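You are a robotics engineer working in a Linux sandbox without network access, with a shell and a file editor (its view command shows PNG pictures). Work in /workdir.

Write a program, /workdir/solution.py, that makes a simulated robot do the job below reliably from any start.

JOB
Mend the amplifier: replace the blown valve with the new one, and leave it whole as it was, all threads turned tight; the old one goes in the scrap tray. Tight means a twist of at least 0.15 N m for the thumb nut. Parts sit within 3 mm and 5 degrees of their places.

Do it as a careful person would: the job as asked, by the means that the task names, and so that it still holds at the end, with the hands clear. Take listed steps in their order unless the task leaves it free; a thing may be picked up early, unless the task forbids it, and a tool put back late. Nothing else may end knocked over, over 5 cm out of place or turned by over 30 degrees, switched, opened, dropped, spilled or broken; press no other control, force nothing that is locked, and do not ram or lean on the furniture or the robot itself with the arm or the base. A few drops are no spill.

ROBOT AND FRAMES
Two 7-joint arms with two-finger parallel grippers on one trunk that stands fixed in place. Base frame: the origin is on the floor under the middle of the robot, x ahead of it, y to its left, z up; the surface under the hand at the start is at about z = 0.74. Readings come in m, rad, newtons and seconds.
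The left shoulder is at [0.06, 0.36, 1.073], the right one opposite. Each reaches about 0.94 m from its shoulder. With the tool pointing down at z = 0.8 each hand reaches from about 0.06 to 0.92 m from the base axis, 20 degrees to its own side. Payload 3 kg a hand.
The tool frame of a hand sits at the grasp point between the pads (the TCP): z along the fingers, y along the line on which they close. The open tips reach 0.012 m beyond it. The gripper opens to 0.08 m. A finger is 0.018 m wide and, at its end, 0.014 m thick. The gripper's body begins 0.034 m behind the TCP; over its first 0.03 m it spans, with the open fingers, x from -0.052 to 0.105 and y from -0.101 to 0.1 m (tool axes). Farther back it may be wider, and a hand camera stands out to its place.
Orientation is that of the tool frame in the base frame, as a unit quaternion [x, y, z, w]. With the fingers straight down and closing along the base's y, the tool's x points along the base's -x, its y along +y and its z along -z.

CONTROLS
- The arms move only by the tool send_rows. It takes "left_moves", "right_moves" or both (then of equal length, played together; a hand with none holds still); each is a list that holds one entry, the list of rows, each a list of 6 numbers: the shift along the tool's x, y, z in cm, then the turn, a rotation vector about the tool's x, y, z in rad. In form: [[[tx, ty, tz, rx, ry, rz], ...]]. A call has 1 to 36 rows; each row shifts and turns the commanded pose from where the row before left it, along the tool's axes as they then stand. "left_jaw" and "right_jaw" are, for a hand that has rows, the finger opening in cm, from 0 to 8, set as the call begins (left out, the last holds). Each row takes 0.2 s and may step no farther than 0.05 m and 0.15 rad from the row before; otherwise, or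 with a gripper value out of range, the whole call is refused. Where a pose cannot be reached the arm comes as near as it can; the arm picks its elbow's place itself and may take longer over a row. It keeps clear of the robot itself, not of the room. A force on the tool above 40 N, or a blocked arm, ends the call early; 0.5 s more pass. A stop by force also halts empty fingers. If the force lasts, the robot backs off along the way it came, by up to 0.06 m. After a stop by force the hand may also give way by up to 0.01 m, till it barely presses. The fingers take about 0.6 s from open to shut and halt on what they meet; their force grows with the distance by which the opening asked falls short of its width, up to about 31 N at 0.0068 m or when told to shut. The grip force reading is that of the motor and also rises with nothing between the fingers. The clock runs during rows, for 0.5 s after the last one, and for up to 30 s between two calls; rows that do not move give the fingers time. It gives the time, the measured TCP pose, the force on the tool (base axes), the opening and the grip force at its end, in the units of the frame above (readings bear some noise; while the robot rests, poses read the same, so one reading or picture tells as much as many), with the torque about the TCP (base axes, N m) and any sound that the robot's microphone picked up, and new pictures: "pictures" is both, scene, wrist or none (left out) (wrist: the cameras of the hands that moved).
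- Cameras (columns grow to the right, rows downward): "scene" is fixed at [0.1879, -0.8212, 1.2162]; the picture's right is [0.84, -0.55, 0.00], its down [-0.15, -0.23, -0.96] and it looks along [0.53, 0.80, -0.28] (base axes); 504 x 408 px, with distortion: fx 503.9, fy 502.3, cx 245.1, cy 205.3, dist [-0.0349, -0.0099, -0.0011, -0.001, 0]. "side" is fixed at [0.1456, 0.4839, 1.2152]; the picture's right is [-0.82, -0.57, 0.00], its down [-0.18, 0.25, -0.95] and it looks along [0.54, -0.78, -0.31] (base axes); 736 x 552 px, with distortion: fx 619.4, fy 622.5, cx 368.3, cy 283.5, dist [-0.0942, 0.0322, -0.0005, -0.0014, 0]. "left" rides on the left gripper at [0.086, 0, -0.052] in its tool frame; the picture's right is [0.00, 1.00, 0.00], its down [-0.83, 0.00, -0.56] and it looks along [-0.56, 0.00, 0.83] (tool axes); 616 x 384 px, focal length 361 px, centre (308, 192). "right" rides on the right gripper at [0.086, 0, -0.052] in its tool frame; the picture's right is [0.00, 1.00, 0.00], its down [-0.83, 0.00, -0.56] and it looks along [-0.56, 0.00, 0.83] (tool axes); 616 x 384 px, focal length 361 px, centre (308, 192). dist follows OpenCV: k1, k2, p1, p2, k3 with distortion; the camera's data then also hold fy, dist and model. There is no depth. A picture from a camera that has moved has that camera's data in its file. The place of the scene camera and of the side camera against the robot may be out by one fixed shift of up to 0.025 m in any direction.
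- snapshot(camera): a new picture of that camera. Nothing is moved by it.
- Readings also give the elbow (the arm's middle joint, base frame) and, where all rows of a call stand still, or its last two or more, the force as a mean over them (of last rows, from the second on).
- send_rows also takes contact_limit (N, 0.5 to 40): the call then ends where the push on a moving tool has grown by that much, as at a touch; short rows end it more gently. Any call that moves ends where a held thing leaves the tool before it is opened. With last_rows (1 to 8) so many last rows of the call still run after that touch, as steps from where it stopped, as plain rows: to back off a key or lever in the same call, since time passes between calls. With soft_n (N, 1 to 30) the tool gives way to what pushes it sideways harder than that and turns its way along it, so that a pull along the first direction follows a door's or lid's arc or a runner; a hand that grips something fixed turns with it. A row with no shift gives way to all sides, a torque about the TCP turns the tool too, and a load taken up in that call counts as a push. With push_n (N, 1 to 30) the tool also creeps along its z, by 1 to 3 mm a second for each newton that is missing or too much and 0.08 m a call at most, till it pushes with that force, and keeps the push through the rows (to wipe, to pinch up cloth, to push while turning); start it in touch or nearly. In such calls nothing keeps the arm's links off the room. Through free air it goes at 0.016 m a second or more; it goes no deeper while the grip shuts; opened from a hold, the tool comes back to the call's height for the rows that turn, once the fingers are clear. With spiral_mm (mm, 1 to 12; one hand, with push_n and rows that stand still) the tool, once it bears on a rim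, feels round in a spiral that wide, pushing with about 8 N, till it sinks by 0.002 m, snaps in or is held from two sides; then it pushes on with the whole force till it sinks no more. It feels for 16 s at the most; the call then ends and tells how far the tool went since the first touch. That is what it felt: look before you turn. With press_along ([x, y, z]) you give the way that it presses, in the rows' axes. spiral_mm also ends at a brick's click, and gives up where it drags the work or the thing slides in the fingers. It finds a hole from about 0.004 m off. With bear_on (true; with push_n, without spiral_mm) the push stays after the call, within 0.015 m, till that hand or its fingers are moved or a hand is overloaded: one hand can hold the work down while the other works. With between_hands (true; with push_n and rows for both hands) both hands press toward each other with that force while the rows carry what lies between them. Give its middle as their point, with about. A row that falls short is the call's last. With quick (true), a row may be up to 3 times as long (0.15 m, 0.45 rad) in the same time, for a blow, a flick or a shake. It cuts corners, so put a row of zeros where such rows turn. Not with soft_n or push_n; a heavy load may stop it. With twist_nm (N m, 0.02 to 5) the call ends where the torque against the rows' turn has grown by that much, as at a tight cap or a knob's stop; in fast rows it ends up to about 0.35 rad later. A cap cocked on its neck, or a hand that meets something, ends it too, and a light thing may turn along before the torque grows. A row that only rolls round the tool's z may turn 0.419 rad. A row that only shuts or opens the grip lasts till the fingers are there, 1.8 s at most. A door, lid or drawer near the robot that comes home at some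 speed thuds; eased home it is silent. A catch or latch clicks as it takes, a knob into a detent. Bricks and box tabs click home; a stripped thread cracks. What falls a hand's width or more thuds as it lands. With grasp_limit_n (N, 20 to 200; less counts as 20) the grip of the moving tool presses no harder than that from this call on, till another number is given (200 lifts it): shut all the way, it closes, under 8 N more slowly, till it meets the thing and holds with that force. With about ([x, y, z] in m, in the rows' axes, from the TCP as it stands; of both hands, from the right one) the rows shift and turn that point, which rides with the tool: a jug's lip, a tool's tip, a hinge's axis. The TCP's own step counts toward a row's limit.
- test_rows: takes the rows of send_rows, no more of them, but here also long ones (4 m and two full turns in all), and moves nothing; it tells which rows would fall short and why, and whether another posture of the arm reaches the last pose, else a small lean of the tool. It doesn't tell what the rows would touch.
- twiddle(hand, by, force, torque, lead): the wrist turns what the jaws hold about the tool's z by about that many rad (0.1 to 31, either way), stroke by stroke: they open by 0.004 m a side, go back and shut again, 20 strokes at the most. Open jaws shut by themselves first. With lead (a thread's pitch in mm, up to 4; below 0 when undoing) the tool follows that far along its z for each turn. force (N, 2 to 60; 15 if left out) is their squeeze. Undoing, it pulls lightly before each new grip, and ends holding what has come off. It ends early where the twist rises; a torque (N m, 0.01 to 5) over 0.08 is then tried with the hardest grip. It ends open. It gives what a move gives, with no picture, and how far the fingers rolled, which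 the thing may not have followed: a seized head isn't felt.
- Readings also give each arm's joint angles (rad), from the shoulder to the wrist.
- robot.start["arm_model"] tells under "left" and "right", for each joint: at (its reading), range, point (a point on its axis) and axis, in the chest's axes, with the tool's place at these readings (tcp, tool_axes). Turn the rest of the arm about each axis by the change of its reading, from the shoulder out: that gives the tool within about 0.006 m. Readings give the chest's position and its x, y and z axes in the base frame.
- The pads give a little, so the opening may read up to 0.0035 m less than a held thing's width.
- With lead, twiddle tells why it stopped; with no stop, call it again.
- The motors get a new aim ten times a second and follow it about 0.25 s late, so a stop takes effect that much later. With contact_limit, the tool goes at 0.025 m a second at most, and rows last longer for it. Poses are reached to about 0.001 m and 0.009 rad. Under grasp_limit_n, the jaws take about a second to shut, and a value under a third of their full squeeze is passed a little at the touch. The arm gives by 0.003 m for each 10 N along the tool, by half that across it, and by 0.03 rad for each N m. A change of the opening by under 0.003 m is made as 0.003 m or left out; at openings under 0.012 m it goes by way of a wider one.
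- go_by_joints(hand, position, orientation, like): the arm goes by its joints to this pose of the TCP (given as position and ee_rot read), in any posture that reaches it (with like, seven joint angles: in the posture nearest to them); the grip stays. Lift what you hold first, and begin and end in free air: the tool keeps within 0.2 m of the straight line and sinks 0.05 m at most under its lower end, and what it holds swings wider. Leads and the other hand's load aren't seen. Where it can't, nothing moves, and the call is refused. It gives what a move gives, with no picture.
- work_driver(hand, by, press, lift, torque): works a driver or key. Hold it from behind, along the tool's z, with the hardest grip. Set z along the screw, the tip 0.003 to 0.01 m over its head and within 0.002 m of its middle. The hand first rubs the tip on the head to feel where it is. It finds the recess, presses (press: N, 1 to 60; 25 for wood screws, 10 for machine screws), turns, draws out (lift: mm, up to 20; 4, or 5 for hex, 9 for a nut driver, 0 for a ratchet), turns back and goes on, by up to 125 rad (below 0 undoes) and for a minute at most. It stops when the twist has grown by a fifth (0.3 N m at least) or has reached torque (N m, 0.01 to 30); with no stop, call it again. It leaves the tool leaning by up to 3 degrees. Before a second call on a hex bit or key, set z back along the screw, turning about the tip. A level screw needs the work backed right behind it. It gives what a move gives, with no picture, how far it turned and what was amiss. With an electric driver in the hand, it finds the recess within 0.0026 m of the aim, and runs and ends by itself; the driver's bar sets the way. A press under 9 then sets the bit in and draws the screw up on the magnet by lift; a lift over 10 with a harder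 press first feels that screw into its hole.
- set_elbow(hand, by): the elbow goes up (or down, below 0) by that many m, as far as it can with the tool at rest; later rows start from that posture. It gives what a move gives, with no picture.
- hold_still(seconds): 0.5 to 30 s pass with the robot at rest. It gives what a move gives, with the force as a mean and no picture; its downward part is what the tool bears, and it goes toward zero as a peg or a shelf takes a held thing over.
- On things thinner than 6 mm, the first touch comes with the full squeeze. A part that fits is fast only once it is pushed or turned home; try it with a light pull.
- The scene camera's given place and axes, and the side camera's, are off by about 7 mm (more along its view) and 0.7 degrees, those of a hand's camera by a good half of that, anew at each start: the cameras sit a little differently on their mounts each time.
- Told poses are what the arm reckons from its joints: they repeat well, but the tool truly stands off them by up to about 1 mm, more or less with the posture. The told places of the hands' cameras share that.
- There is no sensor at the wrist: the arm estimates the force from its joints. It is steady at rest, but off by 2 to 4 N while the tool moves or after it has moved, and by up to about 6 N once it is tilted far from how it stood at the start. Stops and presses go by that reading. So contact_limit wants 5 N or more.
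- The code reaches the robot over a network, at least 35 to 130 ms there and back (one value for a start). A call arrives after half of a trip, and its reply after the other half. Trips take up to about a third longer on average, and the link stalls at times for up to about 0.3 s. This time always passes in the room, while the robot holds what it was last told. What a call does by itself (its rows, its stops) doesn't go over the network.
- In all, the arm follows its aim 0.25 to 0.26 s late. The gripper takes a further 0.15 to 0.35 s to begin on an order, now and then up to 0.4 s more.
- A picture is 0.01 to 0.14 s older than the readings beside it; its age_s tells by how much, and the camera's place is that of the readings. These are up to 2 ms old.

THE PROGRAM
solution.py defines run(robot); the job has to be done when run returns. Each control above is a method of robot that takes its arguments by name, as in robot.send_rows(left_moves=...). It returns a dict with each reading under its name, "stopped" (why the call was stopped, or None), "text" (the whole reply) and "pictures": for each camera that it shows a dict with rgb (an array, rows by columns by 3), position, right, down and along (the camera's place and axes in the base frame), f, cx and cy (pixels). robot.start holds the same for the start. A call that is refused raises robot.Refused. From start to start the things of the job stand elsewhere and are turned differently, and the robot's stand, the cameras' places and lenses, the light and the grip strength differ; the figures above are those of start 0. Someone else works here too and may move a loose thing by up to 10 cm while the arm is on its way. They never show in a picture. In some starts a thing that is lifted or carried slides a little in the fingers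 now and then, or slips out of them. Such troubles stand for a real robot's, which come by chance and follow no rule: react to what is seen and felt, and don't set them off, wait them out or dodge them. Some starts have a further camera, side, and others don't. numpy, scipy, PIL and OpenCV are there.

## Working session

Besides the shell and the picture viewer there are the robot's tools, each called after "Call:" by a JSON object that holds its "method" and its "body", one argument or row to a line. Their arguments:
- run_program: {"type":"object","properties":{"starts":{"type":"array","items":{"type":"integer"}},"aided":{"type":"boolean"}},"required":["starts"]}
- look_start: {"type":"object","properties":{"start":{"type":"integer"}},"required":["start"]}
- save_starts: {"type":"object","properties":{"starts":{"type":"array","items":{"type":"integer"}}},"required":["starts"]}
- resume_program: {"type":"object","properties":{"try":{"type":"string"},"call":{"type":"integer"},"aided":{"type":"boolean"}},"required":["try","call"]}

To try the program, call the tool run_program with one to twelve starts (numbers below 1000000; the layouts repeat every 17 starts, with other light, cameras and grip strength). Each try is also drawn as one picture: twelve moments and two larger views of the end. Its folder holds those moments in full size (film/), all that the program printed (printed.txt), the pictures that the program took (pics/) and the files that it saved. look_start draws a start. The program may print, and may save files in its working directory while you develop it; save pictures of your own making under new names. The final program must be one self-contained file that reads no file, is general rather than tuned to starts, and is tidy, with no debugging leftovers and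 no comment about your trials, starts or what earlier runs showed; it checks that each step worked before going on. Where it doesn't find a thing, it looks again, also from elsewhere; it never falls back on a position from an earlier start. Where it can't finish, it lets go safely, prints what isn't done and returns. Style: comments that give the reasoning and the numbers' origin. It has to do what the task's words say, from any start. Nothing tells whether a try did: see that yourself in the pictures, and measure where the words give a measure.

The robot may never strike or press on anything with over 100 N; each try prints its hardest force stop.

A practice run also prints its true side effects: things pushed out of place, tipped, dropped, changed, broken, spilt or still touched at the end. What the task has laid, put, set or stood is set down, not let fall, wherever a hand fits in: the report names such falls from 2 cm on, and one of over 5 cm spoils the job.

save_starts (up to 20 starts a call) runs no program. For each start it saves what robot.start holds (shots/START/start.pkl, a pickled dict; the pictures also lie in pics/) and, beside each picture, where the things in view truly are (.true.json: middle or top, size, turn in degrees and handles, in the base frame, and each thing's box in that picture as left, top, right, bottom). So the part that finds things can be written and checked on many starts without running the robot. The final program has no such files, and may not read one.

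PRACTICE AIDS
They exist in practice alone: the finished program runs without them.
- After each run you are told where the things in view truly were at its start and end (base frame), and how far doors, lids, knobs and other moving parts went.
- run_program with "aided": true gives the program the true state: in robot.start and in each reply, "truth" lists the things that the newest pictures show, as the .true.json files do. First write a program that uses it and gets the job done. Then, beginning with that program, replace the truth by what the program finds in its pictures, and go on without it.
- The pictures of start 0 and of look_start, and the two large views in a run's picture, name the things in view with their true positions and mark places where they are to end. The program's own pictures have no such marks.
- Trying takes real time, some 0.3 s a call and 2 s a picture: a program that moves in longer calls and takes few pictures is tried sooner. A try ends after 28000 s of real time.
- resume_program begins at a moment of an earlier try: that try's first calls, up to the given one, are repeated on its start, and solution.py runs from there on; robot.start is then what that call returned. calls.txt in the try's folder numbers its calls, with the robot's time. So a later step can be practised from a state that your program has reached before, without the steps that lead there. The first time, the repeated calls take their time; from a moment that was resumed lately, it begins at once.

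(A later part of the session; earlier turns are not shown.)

View /workdir/v/o.png

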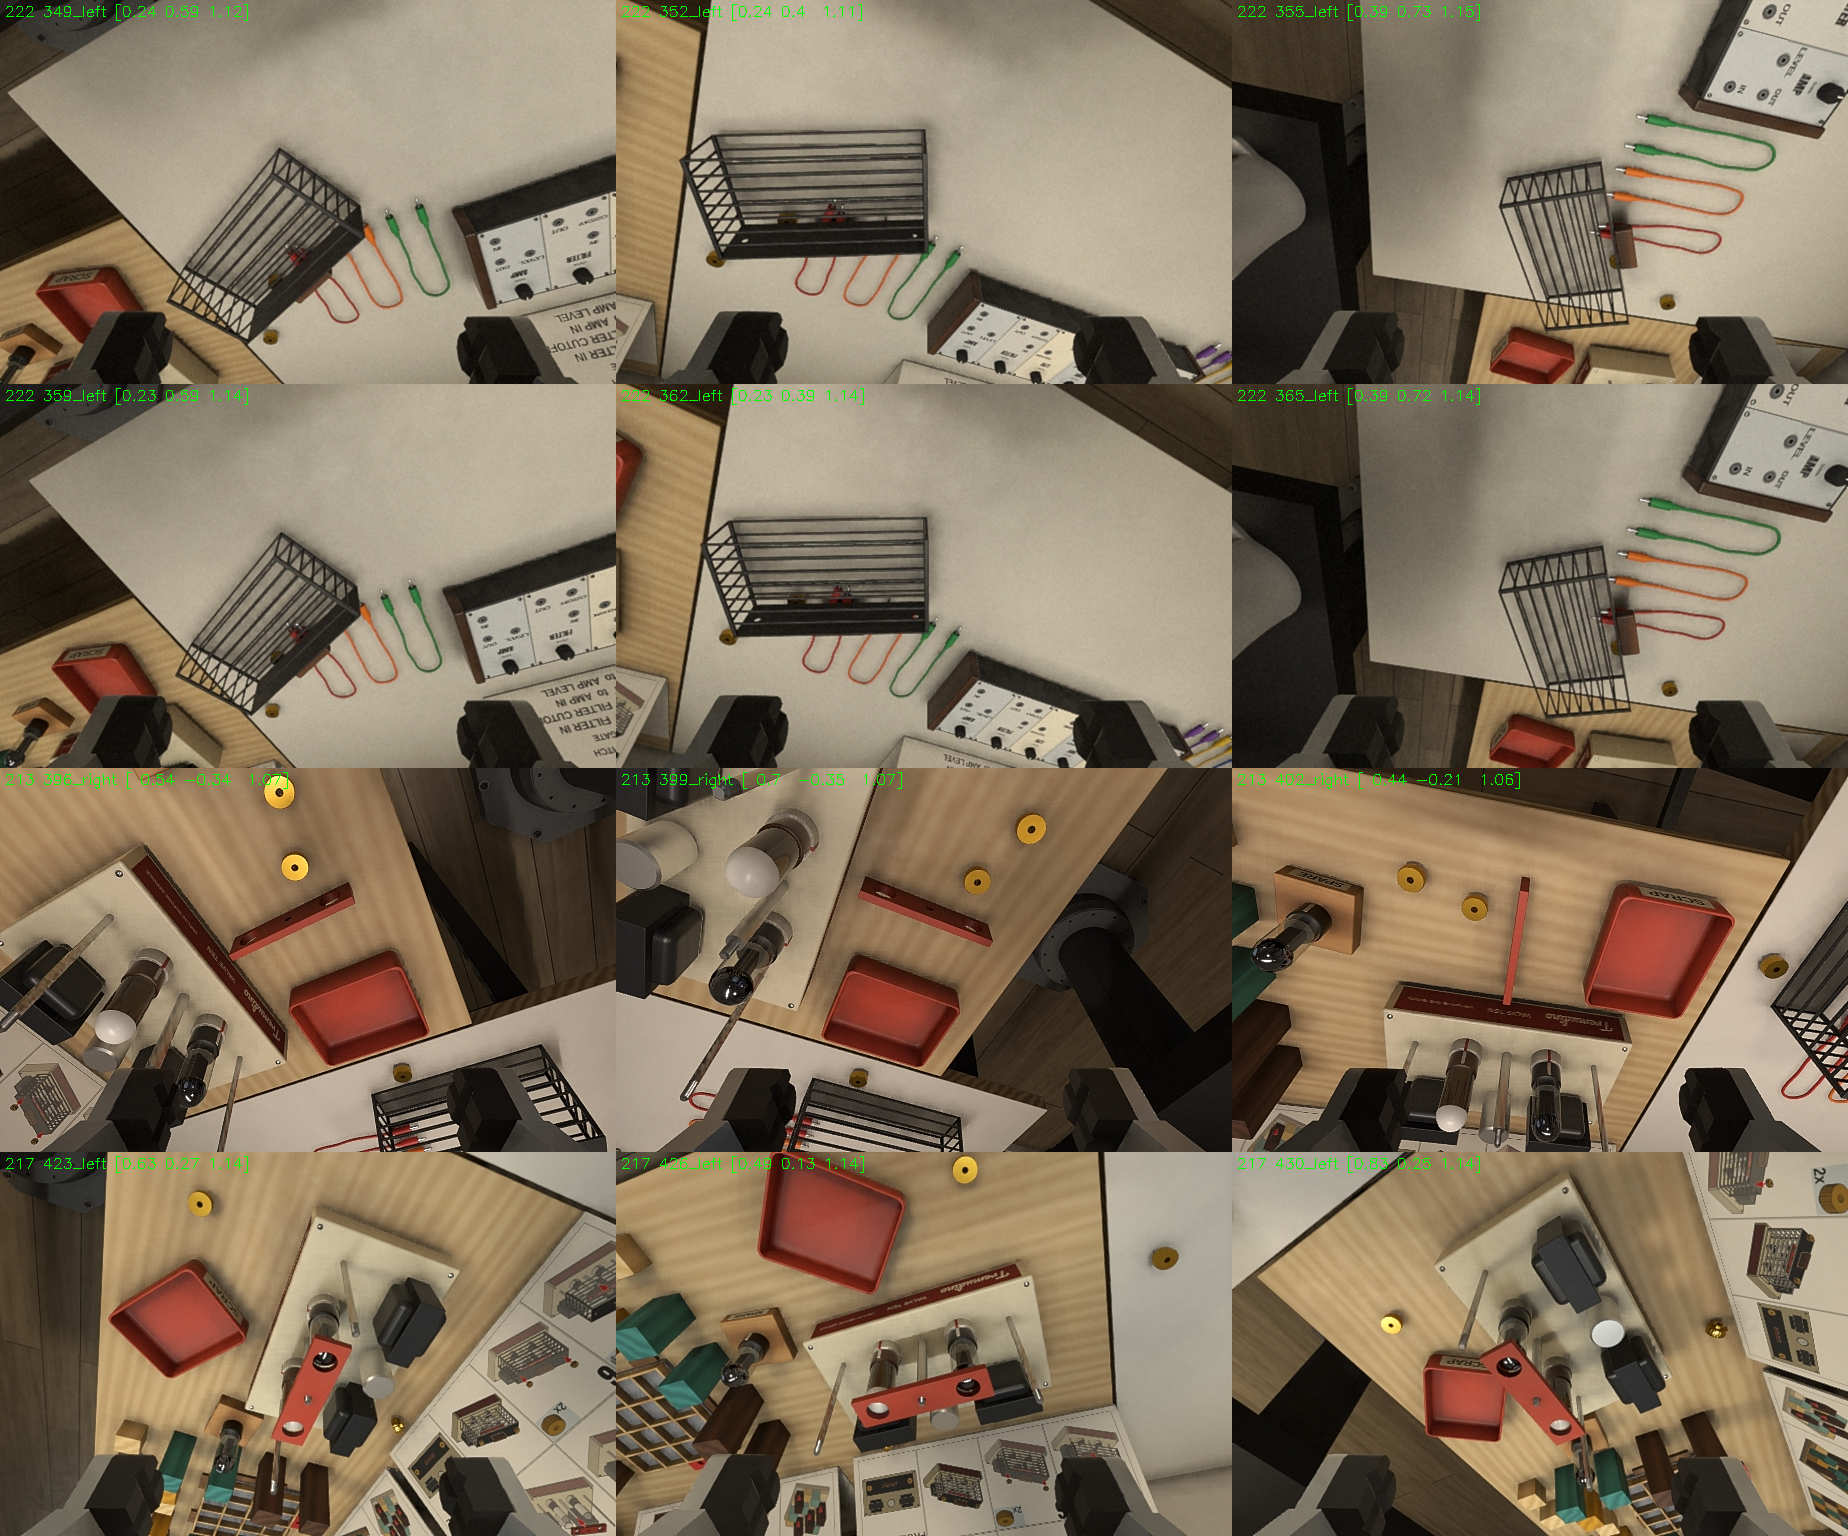

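```bash
cd /workdir; wc main.py solution.py; cmp main.py solution.py; ls; sed -n 1,400p main.py
```

```text
  1689  10590  87091 main.py
  1689  10590  87091 solution.py
  3378  21180 174182 total
__pycache__
dev.py
e1.py
e10.py
e11.py
e12.py
e13.py
e14.py
e15.py
e16.py
e17.py
e2.py
e3.py
e4.py
e5.py
e6.py
e7.py
e8.py
e9.py
ed.py
exp2.py
exp3.py
exp4.py
exp_slip.py
geo.py
job_part.py
lg.sh
lib.py
main.py
main_020.py
main_022.py
main_026.py
main_030.py
main_031.py
main_032.py
main_036.py
main_041.py
main_042.py
main_046.py
marks.pkl
marks2.pkl
motion.py
mount0.npy
pics
reach.py
rep.sh
runs
sheet.py
shots
slips.py
solution.py
start0
summ.py
t1.py
t10.py
t11.py
t12.py
t13.py
t14.py
t15.py
t16.py
t17.py
t18.py
t19.py
t2.py
t20.py
t21.py
t22.py
t23.py
t24.py
t25.py
t26.py
t27.py
t28.py
t29.py
t3.py
t30.py
t31.py
t32.py
t33.py
t34.py
t35.py
t36.py
t37.py
t38.py
t39.py
t4.py
t42.py
t43.py
t44.py
t45.py
t5.py
t6.py
t7.py
t8.py
t9.py
t_cal.py
t_col.py
t_faces.py
t_free.py
t_m0.py
t_o.py
t_sp.py
v
vision.py
wrap.py
"""Replace an amplifier's blown valve, in the order that its leaflet gives.

Off come the two cage nuts, the cage, the retainer's nut and the retainer; the valve with the white
top is laid in the scrap tray; the spare goes in with its mark to the front; all goes back on.
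Lengths are in m, angles in rad. The parts' sizes are their own; every place is found in pictures.
"""
import contextlib
import functools
import itertools
import math

import cv2
import numpy as np
from scipy.optimize import least_squares
from scipy.spatial import KDTree
from scipy.spatial.transform import Rotation

PI = math.pi
UP = np.array([0.0, 0.0, 1.0])
DOWN = np.diag([-1.0, 1.0, -1.0])  # the tool's axes with the fingers down, closing along y
CAMERA = np.array([0.086, 0, -0.052])  # in the tool's frame

# The amplifier. Its frame lies on the bench under the middle of the cage, its front towards -x.
BENCH = 0.74
FRONT = -0.041
CHASSIS_TOP = 0.050
CAGE_TOP = 0.175
RETAINER_SEAT = 0.140
VALVE_SEAT = 0.0515  # where the spigot of a seated valve ends
STUD_Y = 0.101
SOCKET_Y = 0.045
THREAD = 0.006  # six turns of thread, under 4 mm of plain tip
PITCH = 0.001
TRAY_FLOOR = 0.004
SPARE_FOOT = BENCH + 0.008  # the spigot hangs in the holder's hole

NEAR, REACH = 0.33, 0.77  # level distances from a shoulder, fingers down, with 3 cm in hand
ELBOW_HEIGHT = 1.35  # with the upper arm about upright
WRIST_MIDDLE = -0.785  # of the last joint's range
STROKE = 4.7  # leaves that joint 0.5 rad at either end
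TRIES = 6  # for each step


class Trouble(Exception):
    """A step did not work out."""


class Slipped(Exception):
    """The part is no longer between the fingers."""


# ---------------------------------------------------------------------------- geometry

def turn(vector):
    return Rotation.from_rotvec(vector).as_matrix()


def rz(angle):
    return turn([0, 0, angle])


def wrap(angle, period=2 * PI):
    return (angle + period / 2) % period - period / 2


def at(xy, z):
    return np.array([xy[0], xy[1], z], float)


def apart(a, b):
    """Level distance."""
    return math.hypot(a[0] - b[0], a[1] - b[1])


def ramp(x, zero, one):
    return np.clip((x - zero) / (one - zero), 0, 1).astype(np.float32)


class Pose:
    """A place and a set of axes; called on points, it takes them into the outer frame."""

    def __init__(self, p=(0, 0, 0), R=np.eye(3)):
        self.p, self.R = np.array(p, float), R

    def __call__(self, points):
        return self.p + np.asarray(points) @ self.R.T

    def __matmul__(self, other):
        return Pose(self(other.p), self.R @ other.R)

    def inv(self):
        return Pose(-self.R.T @ self.p, self.R.T)

    def nudged(self, six):
        return self @ Pose(six[:3], turn(six[3:]))

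    def ahead(self, distance):
        return self @ Pose((0, 0, distance))

    def shifted(self, way):
        return Pose(self.p + way, self.R)

    def raised(self, height):
        return self.shifted(height * UP)

    def level(self, z):
        return Pose(at(self.p, z), self.R)

    def turned(self, angle):
        return Pose(self.p, rz(angle) @ self.R)

    def turn_to(self, other):
        return Rotation.from_matrix(self.R.T @ other.R).as_rotvec()

    @property
    def yaw(self):
        return math.atan2(-self.R[0, 1], self.R[1, 1])

    @property
    def tilt(self):
        return math.acos(min(1.0, abs(self.R[2, 2])))


def tool(p, yaw, lean=0.0):
    """At yaw 0 the camera is on the robot's side; a lean lifts the camera's side."""
    return Pose(p, rz(yaw) @ turn([0, lean, 0]) @ DOWN)


def watching(target, yaw, distance, slant=0.59):
    """The upright tool pose whose camera sees the target this far off the plumb line (0.59: its axis)."""
    pose = tool((0, 0, 0), yaw)
    sight = np.array([-math.sin(slant), 0, math.cos(slant)])
    return Pose(target - pose(CAMERA + distance * sight), pose.R)


def outline(width, length, r=0.0, centre=(0, 0), step=0.002):
    """Evenly spaced points round a rectangle with corners of radius r."""
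    points = []
    for k, (sx, sy) in enumerate(((1, 1), (-1, 1), (-1, -1), (1, -1))):
        a = (k + np.linspace(0, 1, 16)) * PI / 2
        points += zip(sx * (width / 2 - r) + r * np.cos(a), sy * (length / 2 - r) + r * np.sin(a))
    points = np.array(points + points[:1])
    run = np.r_[0, np.cumsum(np.linalg.norm(np.diff(points, axis=0), axis=1))]
    n = 4 * round(run[-1] / step / 4)
    return np.stack([np.interp((np.arange(n) + 0.5) * run[-1] / n, run, c) for c in points.T], 1) + centre


def circle(diameter, centre=(0, 0), step=0.002):
    return outline(diameter, diameter, diameter / 2, centre, step)


def block(width, length, top, centre=(0, 0)):
    """Points that fill an upright block, 1 cm apart, for keeping the gripper off it."""
    axes = [np.linspace(a, b, 1 + math.ceil((b - a) / 0.01))
            for a, b in ((-width / 2, width / 2), (-length / 2, length / 2), (0, top))]
    return np.stack(np.meshgrid(*axes), -1).reshape(-1, 3) + at(centre, 0)


# ---------------------------------------------------------------------------- seeing

class View:
    """A hand camera's picture, with the camera's place put right by its measured mounting error."""

    def __init__(self, picture, mount):
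        self.rgb = picture["rgb"].astype(np.float32)
        self.told = Pose(picture["position"], np.array([picture[k] for k in ("right", "down", "along")]).T)
        self.camera = self.told.nudged(mount)
        self.f, self.centre = picture["f"], np.array([picture["cx"], picture["cy"]])
        # Ratios of the channels do not change with the light's strength.
        logs = np.log(cv2.GaussianBlur(self.rgb, (0, 0), 1) + 3)
        self.rg, self.gb = logs[..., 0] - logs[..., 1], logs[..., 1] - logs[..., 2]
        self.light = np.exp(logs[..., 1])
        self.usable = np.ones_like(self.light)

    def hide(self, points):
        """Leave out the part of the picture that a thing with these corners covers."""
        hull = cv2.convexHull(np.round(self.project(points)).astype(np.int32))
        cv2.fillConvexPoly(self.usable, hull, 0)

    def project(self, points):
        q = (np.asarray(points) - self.camera.p) @ self.camera.R
        return self.centre + self.f * q[..., :2] / np.maximum(q[..., 2:], 1e-3)

    def sample(self, image, pixels):
        grid = np.asarray(pixels, np.float32)
        if grid.ndim == 2:
            return self.sample(image, grid[None])[0]
        return cv2.remap(image, grid[..., 0], grid[..., 1], cv2.INTER_LINEAR)


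def brass(view):
    """Brass has far less blue than green (log ratio near 1.1; the wooden bench has 0.35)."""
    return ramp(view.gb - 0.5 * view.rg, 0.22, 0.4)


def red(view):
    return ramp(view.rg - view.gb, 0.1, 0.3)


def dark_grey(view):
    return ramp(view.light, 160, 110) * ramp(view.rg + view.gb, 0.6, 0.4)


def beech(view):
    return ramp(view.rg, 0.15, 0.27) * ramp(view.rg, 0.65, 0.55) * ramp(view.gb, 0.8, 0.6) * ramp(view.light, 35, 55)


class Face:
    """The flat top of a thing: its outline and holes at a height over its foot, and its colour."""

    def __init__(self, height, colour, period, cell, *loops, edges=None, proof=0.55):
        self.height, self.colour, self.period, self.cell, self.loops = height, colour, period, cell, loops
        self.proof = proof  # the support from which a find is believed
        self.edges = edges or (lambda eye: (self.points, self.tangents))  # as seen from a place
        xy = np.vstack(loops)
        along = np.vstack([np.roll(loop, -1, 0) - np.roll(loop, 1, 0) for loop in loops])
        self.points = np.c_[xy, np.full(len(xy), height)]
        self.tangents = np.c_[along / np.linalg.norm(along, axis=1, keepdims=True), np.zeros(len(xy))]
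        self.radius = np.linalg.norm(xy, axis=1).max()

    def kernels(self, yaw):
        """Templates for the colour within and for the edges' direction (as doubled angles)."""
        k, R = math.ceil(self.radius / self.cell) + 1, rz(yaw)[:2, :2]
        inside, cos, sin = np.zeros((3, 2 * k + 1, 2 * k + 1), np.float32)
        cv2.fillPoly(inside, [np.round(loop @ R.T / self.cell + k)[:, ::-1].astype(np.int32) for loop in self.loops], 1)
        cells = tuple(np.round(self.points[:, :2] @ R.T / self.cell + k).astype(int).T)
        a = 2 * (np.arctan2(self.tangents[:, 1], self.tangents[:, 0]) + yaw)
        np.add.at(cos, cells, -np.cos(a) / len(a))
        np.add.at(sin, cells, -np.sin(a) / len(a))
        return inside / inside.sum(), cos, sin


def rim(diameter, z, eye=None):
    """The points and tangents of a level circle, or only of its part that faces the eye."""
    a = np.linspace(0, 2 * PI, round(3000 * diameter), endpoint=False)
    if eye is not None:
        a = math.atan2(eye[1], eye[0]) + np.linspace(-1.2, 1.2, 25)
    out = np.stack([np.cos(a), np.sin(a), 0 * a], 1)
    return diameter / 2 * out + z * UP, np.cross(UP, out)


def joined(*edges):
    return tuple(np.vstack(x) for x in zip(*edges))


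# A nut is a knurled head 10 mm thick on a boss 4 mm high; one that has fallen may lie boss up.
HEAD, BOSS, HOLE = 0.0246, 0.014, 0.0064
NUT = Face(0.014, brass, 0, 0.001, circle(HEAD, step=0.001), circle(HOLE, step=0.001),
           edges=lambda eye: joined(rim(HEAD, 0.014), rim(HOLE, 0.014), rim(HEAD, 0.004, eye)))
UPTURNED = Face(0.010, brass, 0, 0.001, circle(HEAD, step=0.001),
                edges=lambda eye: joined(rim(HEAD, 0.010), rim(HOLE, 0.014), rim(BOSS, 0.014), rim(HEAD, 0, eye)))
# Any two long parallel edges bear out two thirds of the cage's or the retainer's outline.
CAGE = Face(0.125, dark_grey, PI, 0.003, outline(0.066, 0.236, step=0.003),
            *(circle(0.007, (0, y)) for y in (-STUD_Y, STUD_Y)), proof=0.72)
RETAINER = Face(0.008, red, PI, 0.002, outline(0.034, 0.132), circle(0.007),
                *(circle(0.023, (0, y)) for y in (-SOCKET_Y, SOCKET_Y)), proof=0.65)
TRAY = Face(0.035, red, PI, 0.003, outline(0.13, 0.11, 0.012, step=0.003), proof=0.4)  # seen past a load
HOLDER = Face(0.022, beech, PI / 2, 0.002, outline(0.07, 0.07, 0.002))
DOME = np.array([0, 0, 0.078])  # the middle of a valve's top, which is a half ball
GLASS_R, BASE_R = 0.0143, 0.016


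def valve_edges(eye):
    """What stands out of a valve whose glass is clear: its base with a lip, a mica disc, and its top."""
    towards = math.atan2(eye[1], eye[0])
    rims = (BASE_R - 0.0003, 0.0148), (BASE_R, 0.0338), (GLASS_R, 0.0745), (GLASS_R, DOME[2])
    parts = [rim(2 * r, z, eye) for r, z in rims]
    graze = math.acos(min(1.0, BASE_R / max(apart(eye, DOME), 1e-6)))
    for a in (towards - graze, towards + graze):
        side = [[BASE_R * math.cos(a), BASE_R * math.sin(a), z] for z in np.linspace(0.017, 0.034, 12)]
        parts.append((np.array(side), np.tile(UP, (12, 1))))
    sight = (DOME - eye) / np.linalg.norm(DOME - eye)
    across = np.cross(sight, UP)
    across /= np.linalg.norm(across)
    a = np.linspace(0, PI, 36)[:, None]
    out = across * np.cos(a) + np.cross(across, sight) * np.sin(a)
    return joined(*parts, (DOME + GLASS_R * out, np.cross(sight, out)))


def held_cage_edges(eye):
    """From the hand only the plate's long sides show, and the foot of the handle's near end."""
    x = np.linspace(-0.004, 0.004, 16)
    end = np.stack([x, np.full(16, math.copysign(0.033, eye[1])), np.full(16, CAGE.height)], 1)
    near = (CAGE.points[:, 1] * np.sign(eye[1]) > -0.005) & (abs(CAGE.points[:, 1]) < 0.075)
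    return np.vstack([CAGE.points[near], end]), np.vstack([CAGE.tangents[near], np.tile([1.0, 0, 0], (16, 1))])


def nearest_edges(view, points, tangents, reach):
    """For each point of a model, the plainest edge within reach pixels across it."""
    pixels = view.project(points)
    along = view.project(points + 1e-4 * tangents) - pixels
    along /= np.linalg.norm(along, axis=1, keepdims=True) + 1e-12
    normal = along[:, ::-1] * [1, -1]
    steps = np.arange(-reach - 1.5, reach + 1.6, 0.5)
    line = pixels[:, None] + steps[:, None] * normal[:, None]
    profile = sum(view.sample(view.rgb, line + k * along[:, None]) for k in (-1, 0, 1)) / 3
    slope = np.linalg.norm(profile[:, 4:] - profile[:, :-4], axis=2)
    steps, before, peak, after = steps[3:-3], slope[:, :-2], slope[:, 1:-1], slope[:, 2:]
    peak = peak * (peak >= before) * (peak > after)
    best = np.arange(len(peak)), np.argmax(peak * np.exp(-0.5 * (steps / reach) ** 2), 1)
    before, peak, after = before[best], peak[best], after[best]
    offset = steps[best[1]] + 0.25 * np.clip((before - after) / np.minimum(before - 2 * peak + after, -1e-6), -1, 1)
    seen = np.minimum(view.sample(view.usable, line[:, 0]), view.sample(view.usable, line[:, -1])) > 0.99
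    # Steps of under 3 grey levels are grain; from 20 on an edge is beyond doubt.
    return pixels + offset[:, None] * normal, normal, seen * ramp(peak, 3, 20), seen


def fit(views, edges, frame, play, local=Pose(), reaches=(5, 3, 2)):
    """Lay a model's edges on the pictures' by shifting and turning its frame.

    play says how far each of the six motions is to be expected (0: not at all). The pose that
    is returned has support: the share of its edge points that the picture bears out.
    """
    play = np.array(play, float)
    basis = np.diag(play)[play > 0]
    x = np.zeros(len(basis))
    for reach in reaches:
        pose = frame.nudged(x @ basis) @ local
        models = [(view, *edges(pose.inv()(view.camera.p))) for view in views]
        matches = [nearest_edges(view, pose(points), tangents @ pose.R.T, reach) for view, points, tangents in models]
        pixels, normal, weight, seen = map(np.concatenate, zip(*matches))

        def miss(x):
            moved = frame.nudged(x @ basis) @ local
            return ((np.vstack([view.project(moved(points)) for view, points, _ in models]) - pixels) * normal).sum(1)

        error = miss(x)
        J = np.stack([(miss(x + 1e-3 * d) - error) * 1e3 for d in np.eye(len(x))], 1)
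        for _ in range(4):
            w = weight / (1 + (error / (0.3 * reach)) ** 2)
            step = -np.linalg.solve(J.T * w @ J + np.eye(len(x)), J.T * w @ error + x)
            x, error = x + step, error + J @ step
    pose = frame.nudged(x @ basis) @ local
    pose.support = (weight * (abs(error) < 1.2)).sum() / max(seen.sum(), 0.5 * len(seen))
    return pose


def search(view, face, centre, radius, count=4):
    """Poses of a face whose thing stands at centre's height within radius of it, the best first.

    The picture is redrawn as seen from straight above at the face's height, where the face has
    its true size and shape from whatever side the camera looks.
    """
    n = round((radius + face.radius) / face.cell) + 3
    axis = np.arange(-n, n + 1) * face.cell
    X, Y = np.meshgrid(axis + centre[0], axis + centre[1], indexing="ij")
    pixels = view.project(np.stack([X, Y, np.full_like(X, centre[2] + face.height)], -1))
    seen = cv2.erode(view.sample(view.usable, pixels), np.ones((3, 3)))
    top = cv2.GaussianBlur(view.sample(view.rgb, pixels), (0, 0), 0.8)
    gx, gy = cv2.Sobel(top, -1, 0, 1) / 4, cv2.Sobel(top, -1, 1, 0) / 4
    xx, yy, xy = (gx * gx).sum(2), (gy * gy).sum(2), (gx * gy).sum(2)
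    weight = seen / (xx + yy + 14 ** 2)  # all edges well over 14 grey levels count alike
    maps = view.sample(face.colour(view), pixels) * seen, (xx - yy) * weight, 2 * xy * weight
    best, yaws = np.zeros((2, *seen.shape))
    for yaw in np.arange(0, face.period, 1.5 * face.cell / face.radius) if face.period else [0]:
        kernels = face.kernels(yaw)
        colour, cos, sin, shown = (cv2.filter2D(m, -1, k, borderType=cv2.BORDER_CONSTANT)
                                   for m, k in zip((*maps, seen), (*kernels, kernels[0])))
        score = colour * (cos + sin) / np.maximum(shown, 0.65) ** 2  # a third may be out of sight
        yaws[score > best] = yaw
        best = np.maximum(best, score)
    best[np.hypot(X - centre[0], Y - centre[1]) > radius] = 0
    found = []
    for _ in range(count):
        i = np.unravel_index(best.argmax(), best.shape)
        if best[i] < (0.25 if face.period else 0.4):  # the large things are often partly hidden
            break
        pose = fit([view], face.edges, Pose((X[i], Y[i], centre[2]), rz(yaws[i])),
                   (0.01, 0.01, 0, 0, 0, 0.1 * bool(face.period)))
        pose.score, pose.face = best[i], face
        if pose.support > 0.5:
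            found.append(pose)
        best[np.hypot(X - X[i], Y - Y[i]) < face.radius] = 0
    return found


def search_oblong(view, face, was, radius, slide=0.096):
    """The pose of an oblong face within radius of where it was, or None.

    Three quarters of a long outline still fit when it is shifted along its length, so places up to
    slide farther off must fit worse. From close by too little may show for the search, but enough
    for the edges.
    """
    found = search(view, face, was.p, radius + slide)
    found += [fit([view], face.edges, was @ Pose((0, y, 0)), (0.002, 0.002, 0, 0, 0, 0.02), reaches=(8, 5, 3, 2))
              for y in np.arange(-slide, slide + 0.004, 0.008)]
    best = max(found, key=lambda pose: pose.support - min(2 * apart(pose.p, was.p), 0.08))
    if best.support < face.proof or apart(best.p, was.p) > radius:
        return None
    return Pose(best.p, rz(was.yaw + wrap(best.yaw - was.yaw, PI)))  # a half turn looks the same


def on_front(y, z):
    """A grid of points on the amplifier's front, which bears a dark red panel in a pale frame."""
    return np.array([(FRONT, a, b) for a in y for b in z])


# Points on the panel's upper half, which shows over the tray, and round it; crowded at its ends.
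PANEL = on_front([-0.121, -0.115, *np.linspace(-0.11, 0.11, 7), 0.115, 0.121], (0.024, 0.04))
FRAME = np.vstack([on_front(np.linspace(-0.12, 0.12, 9), [0.049]),
```

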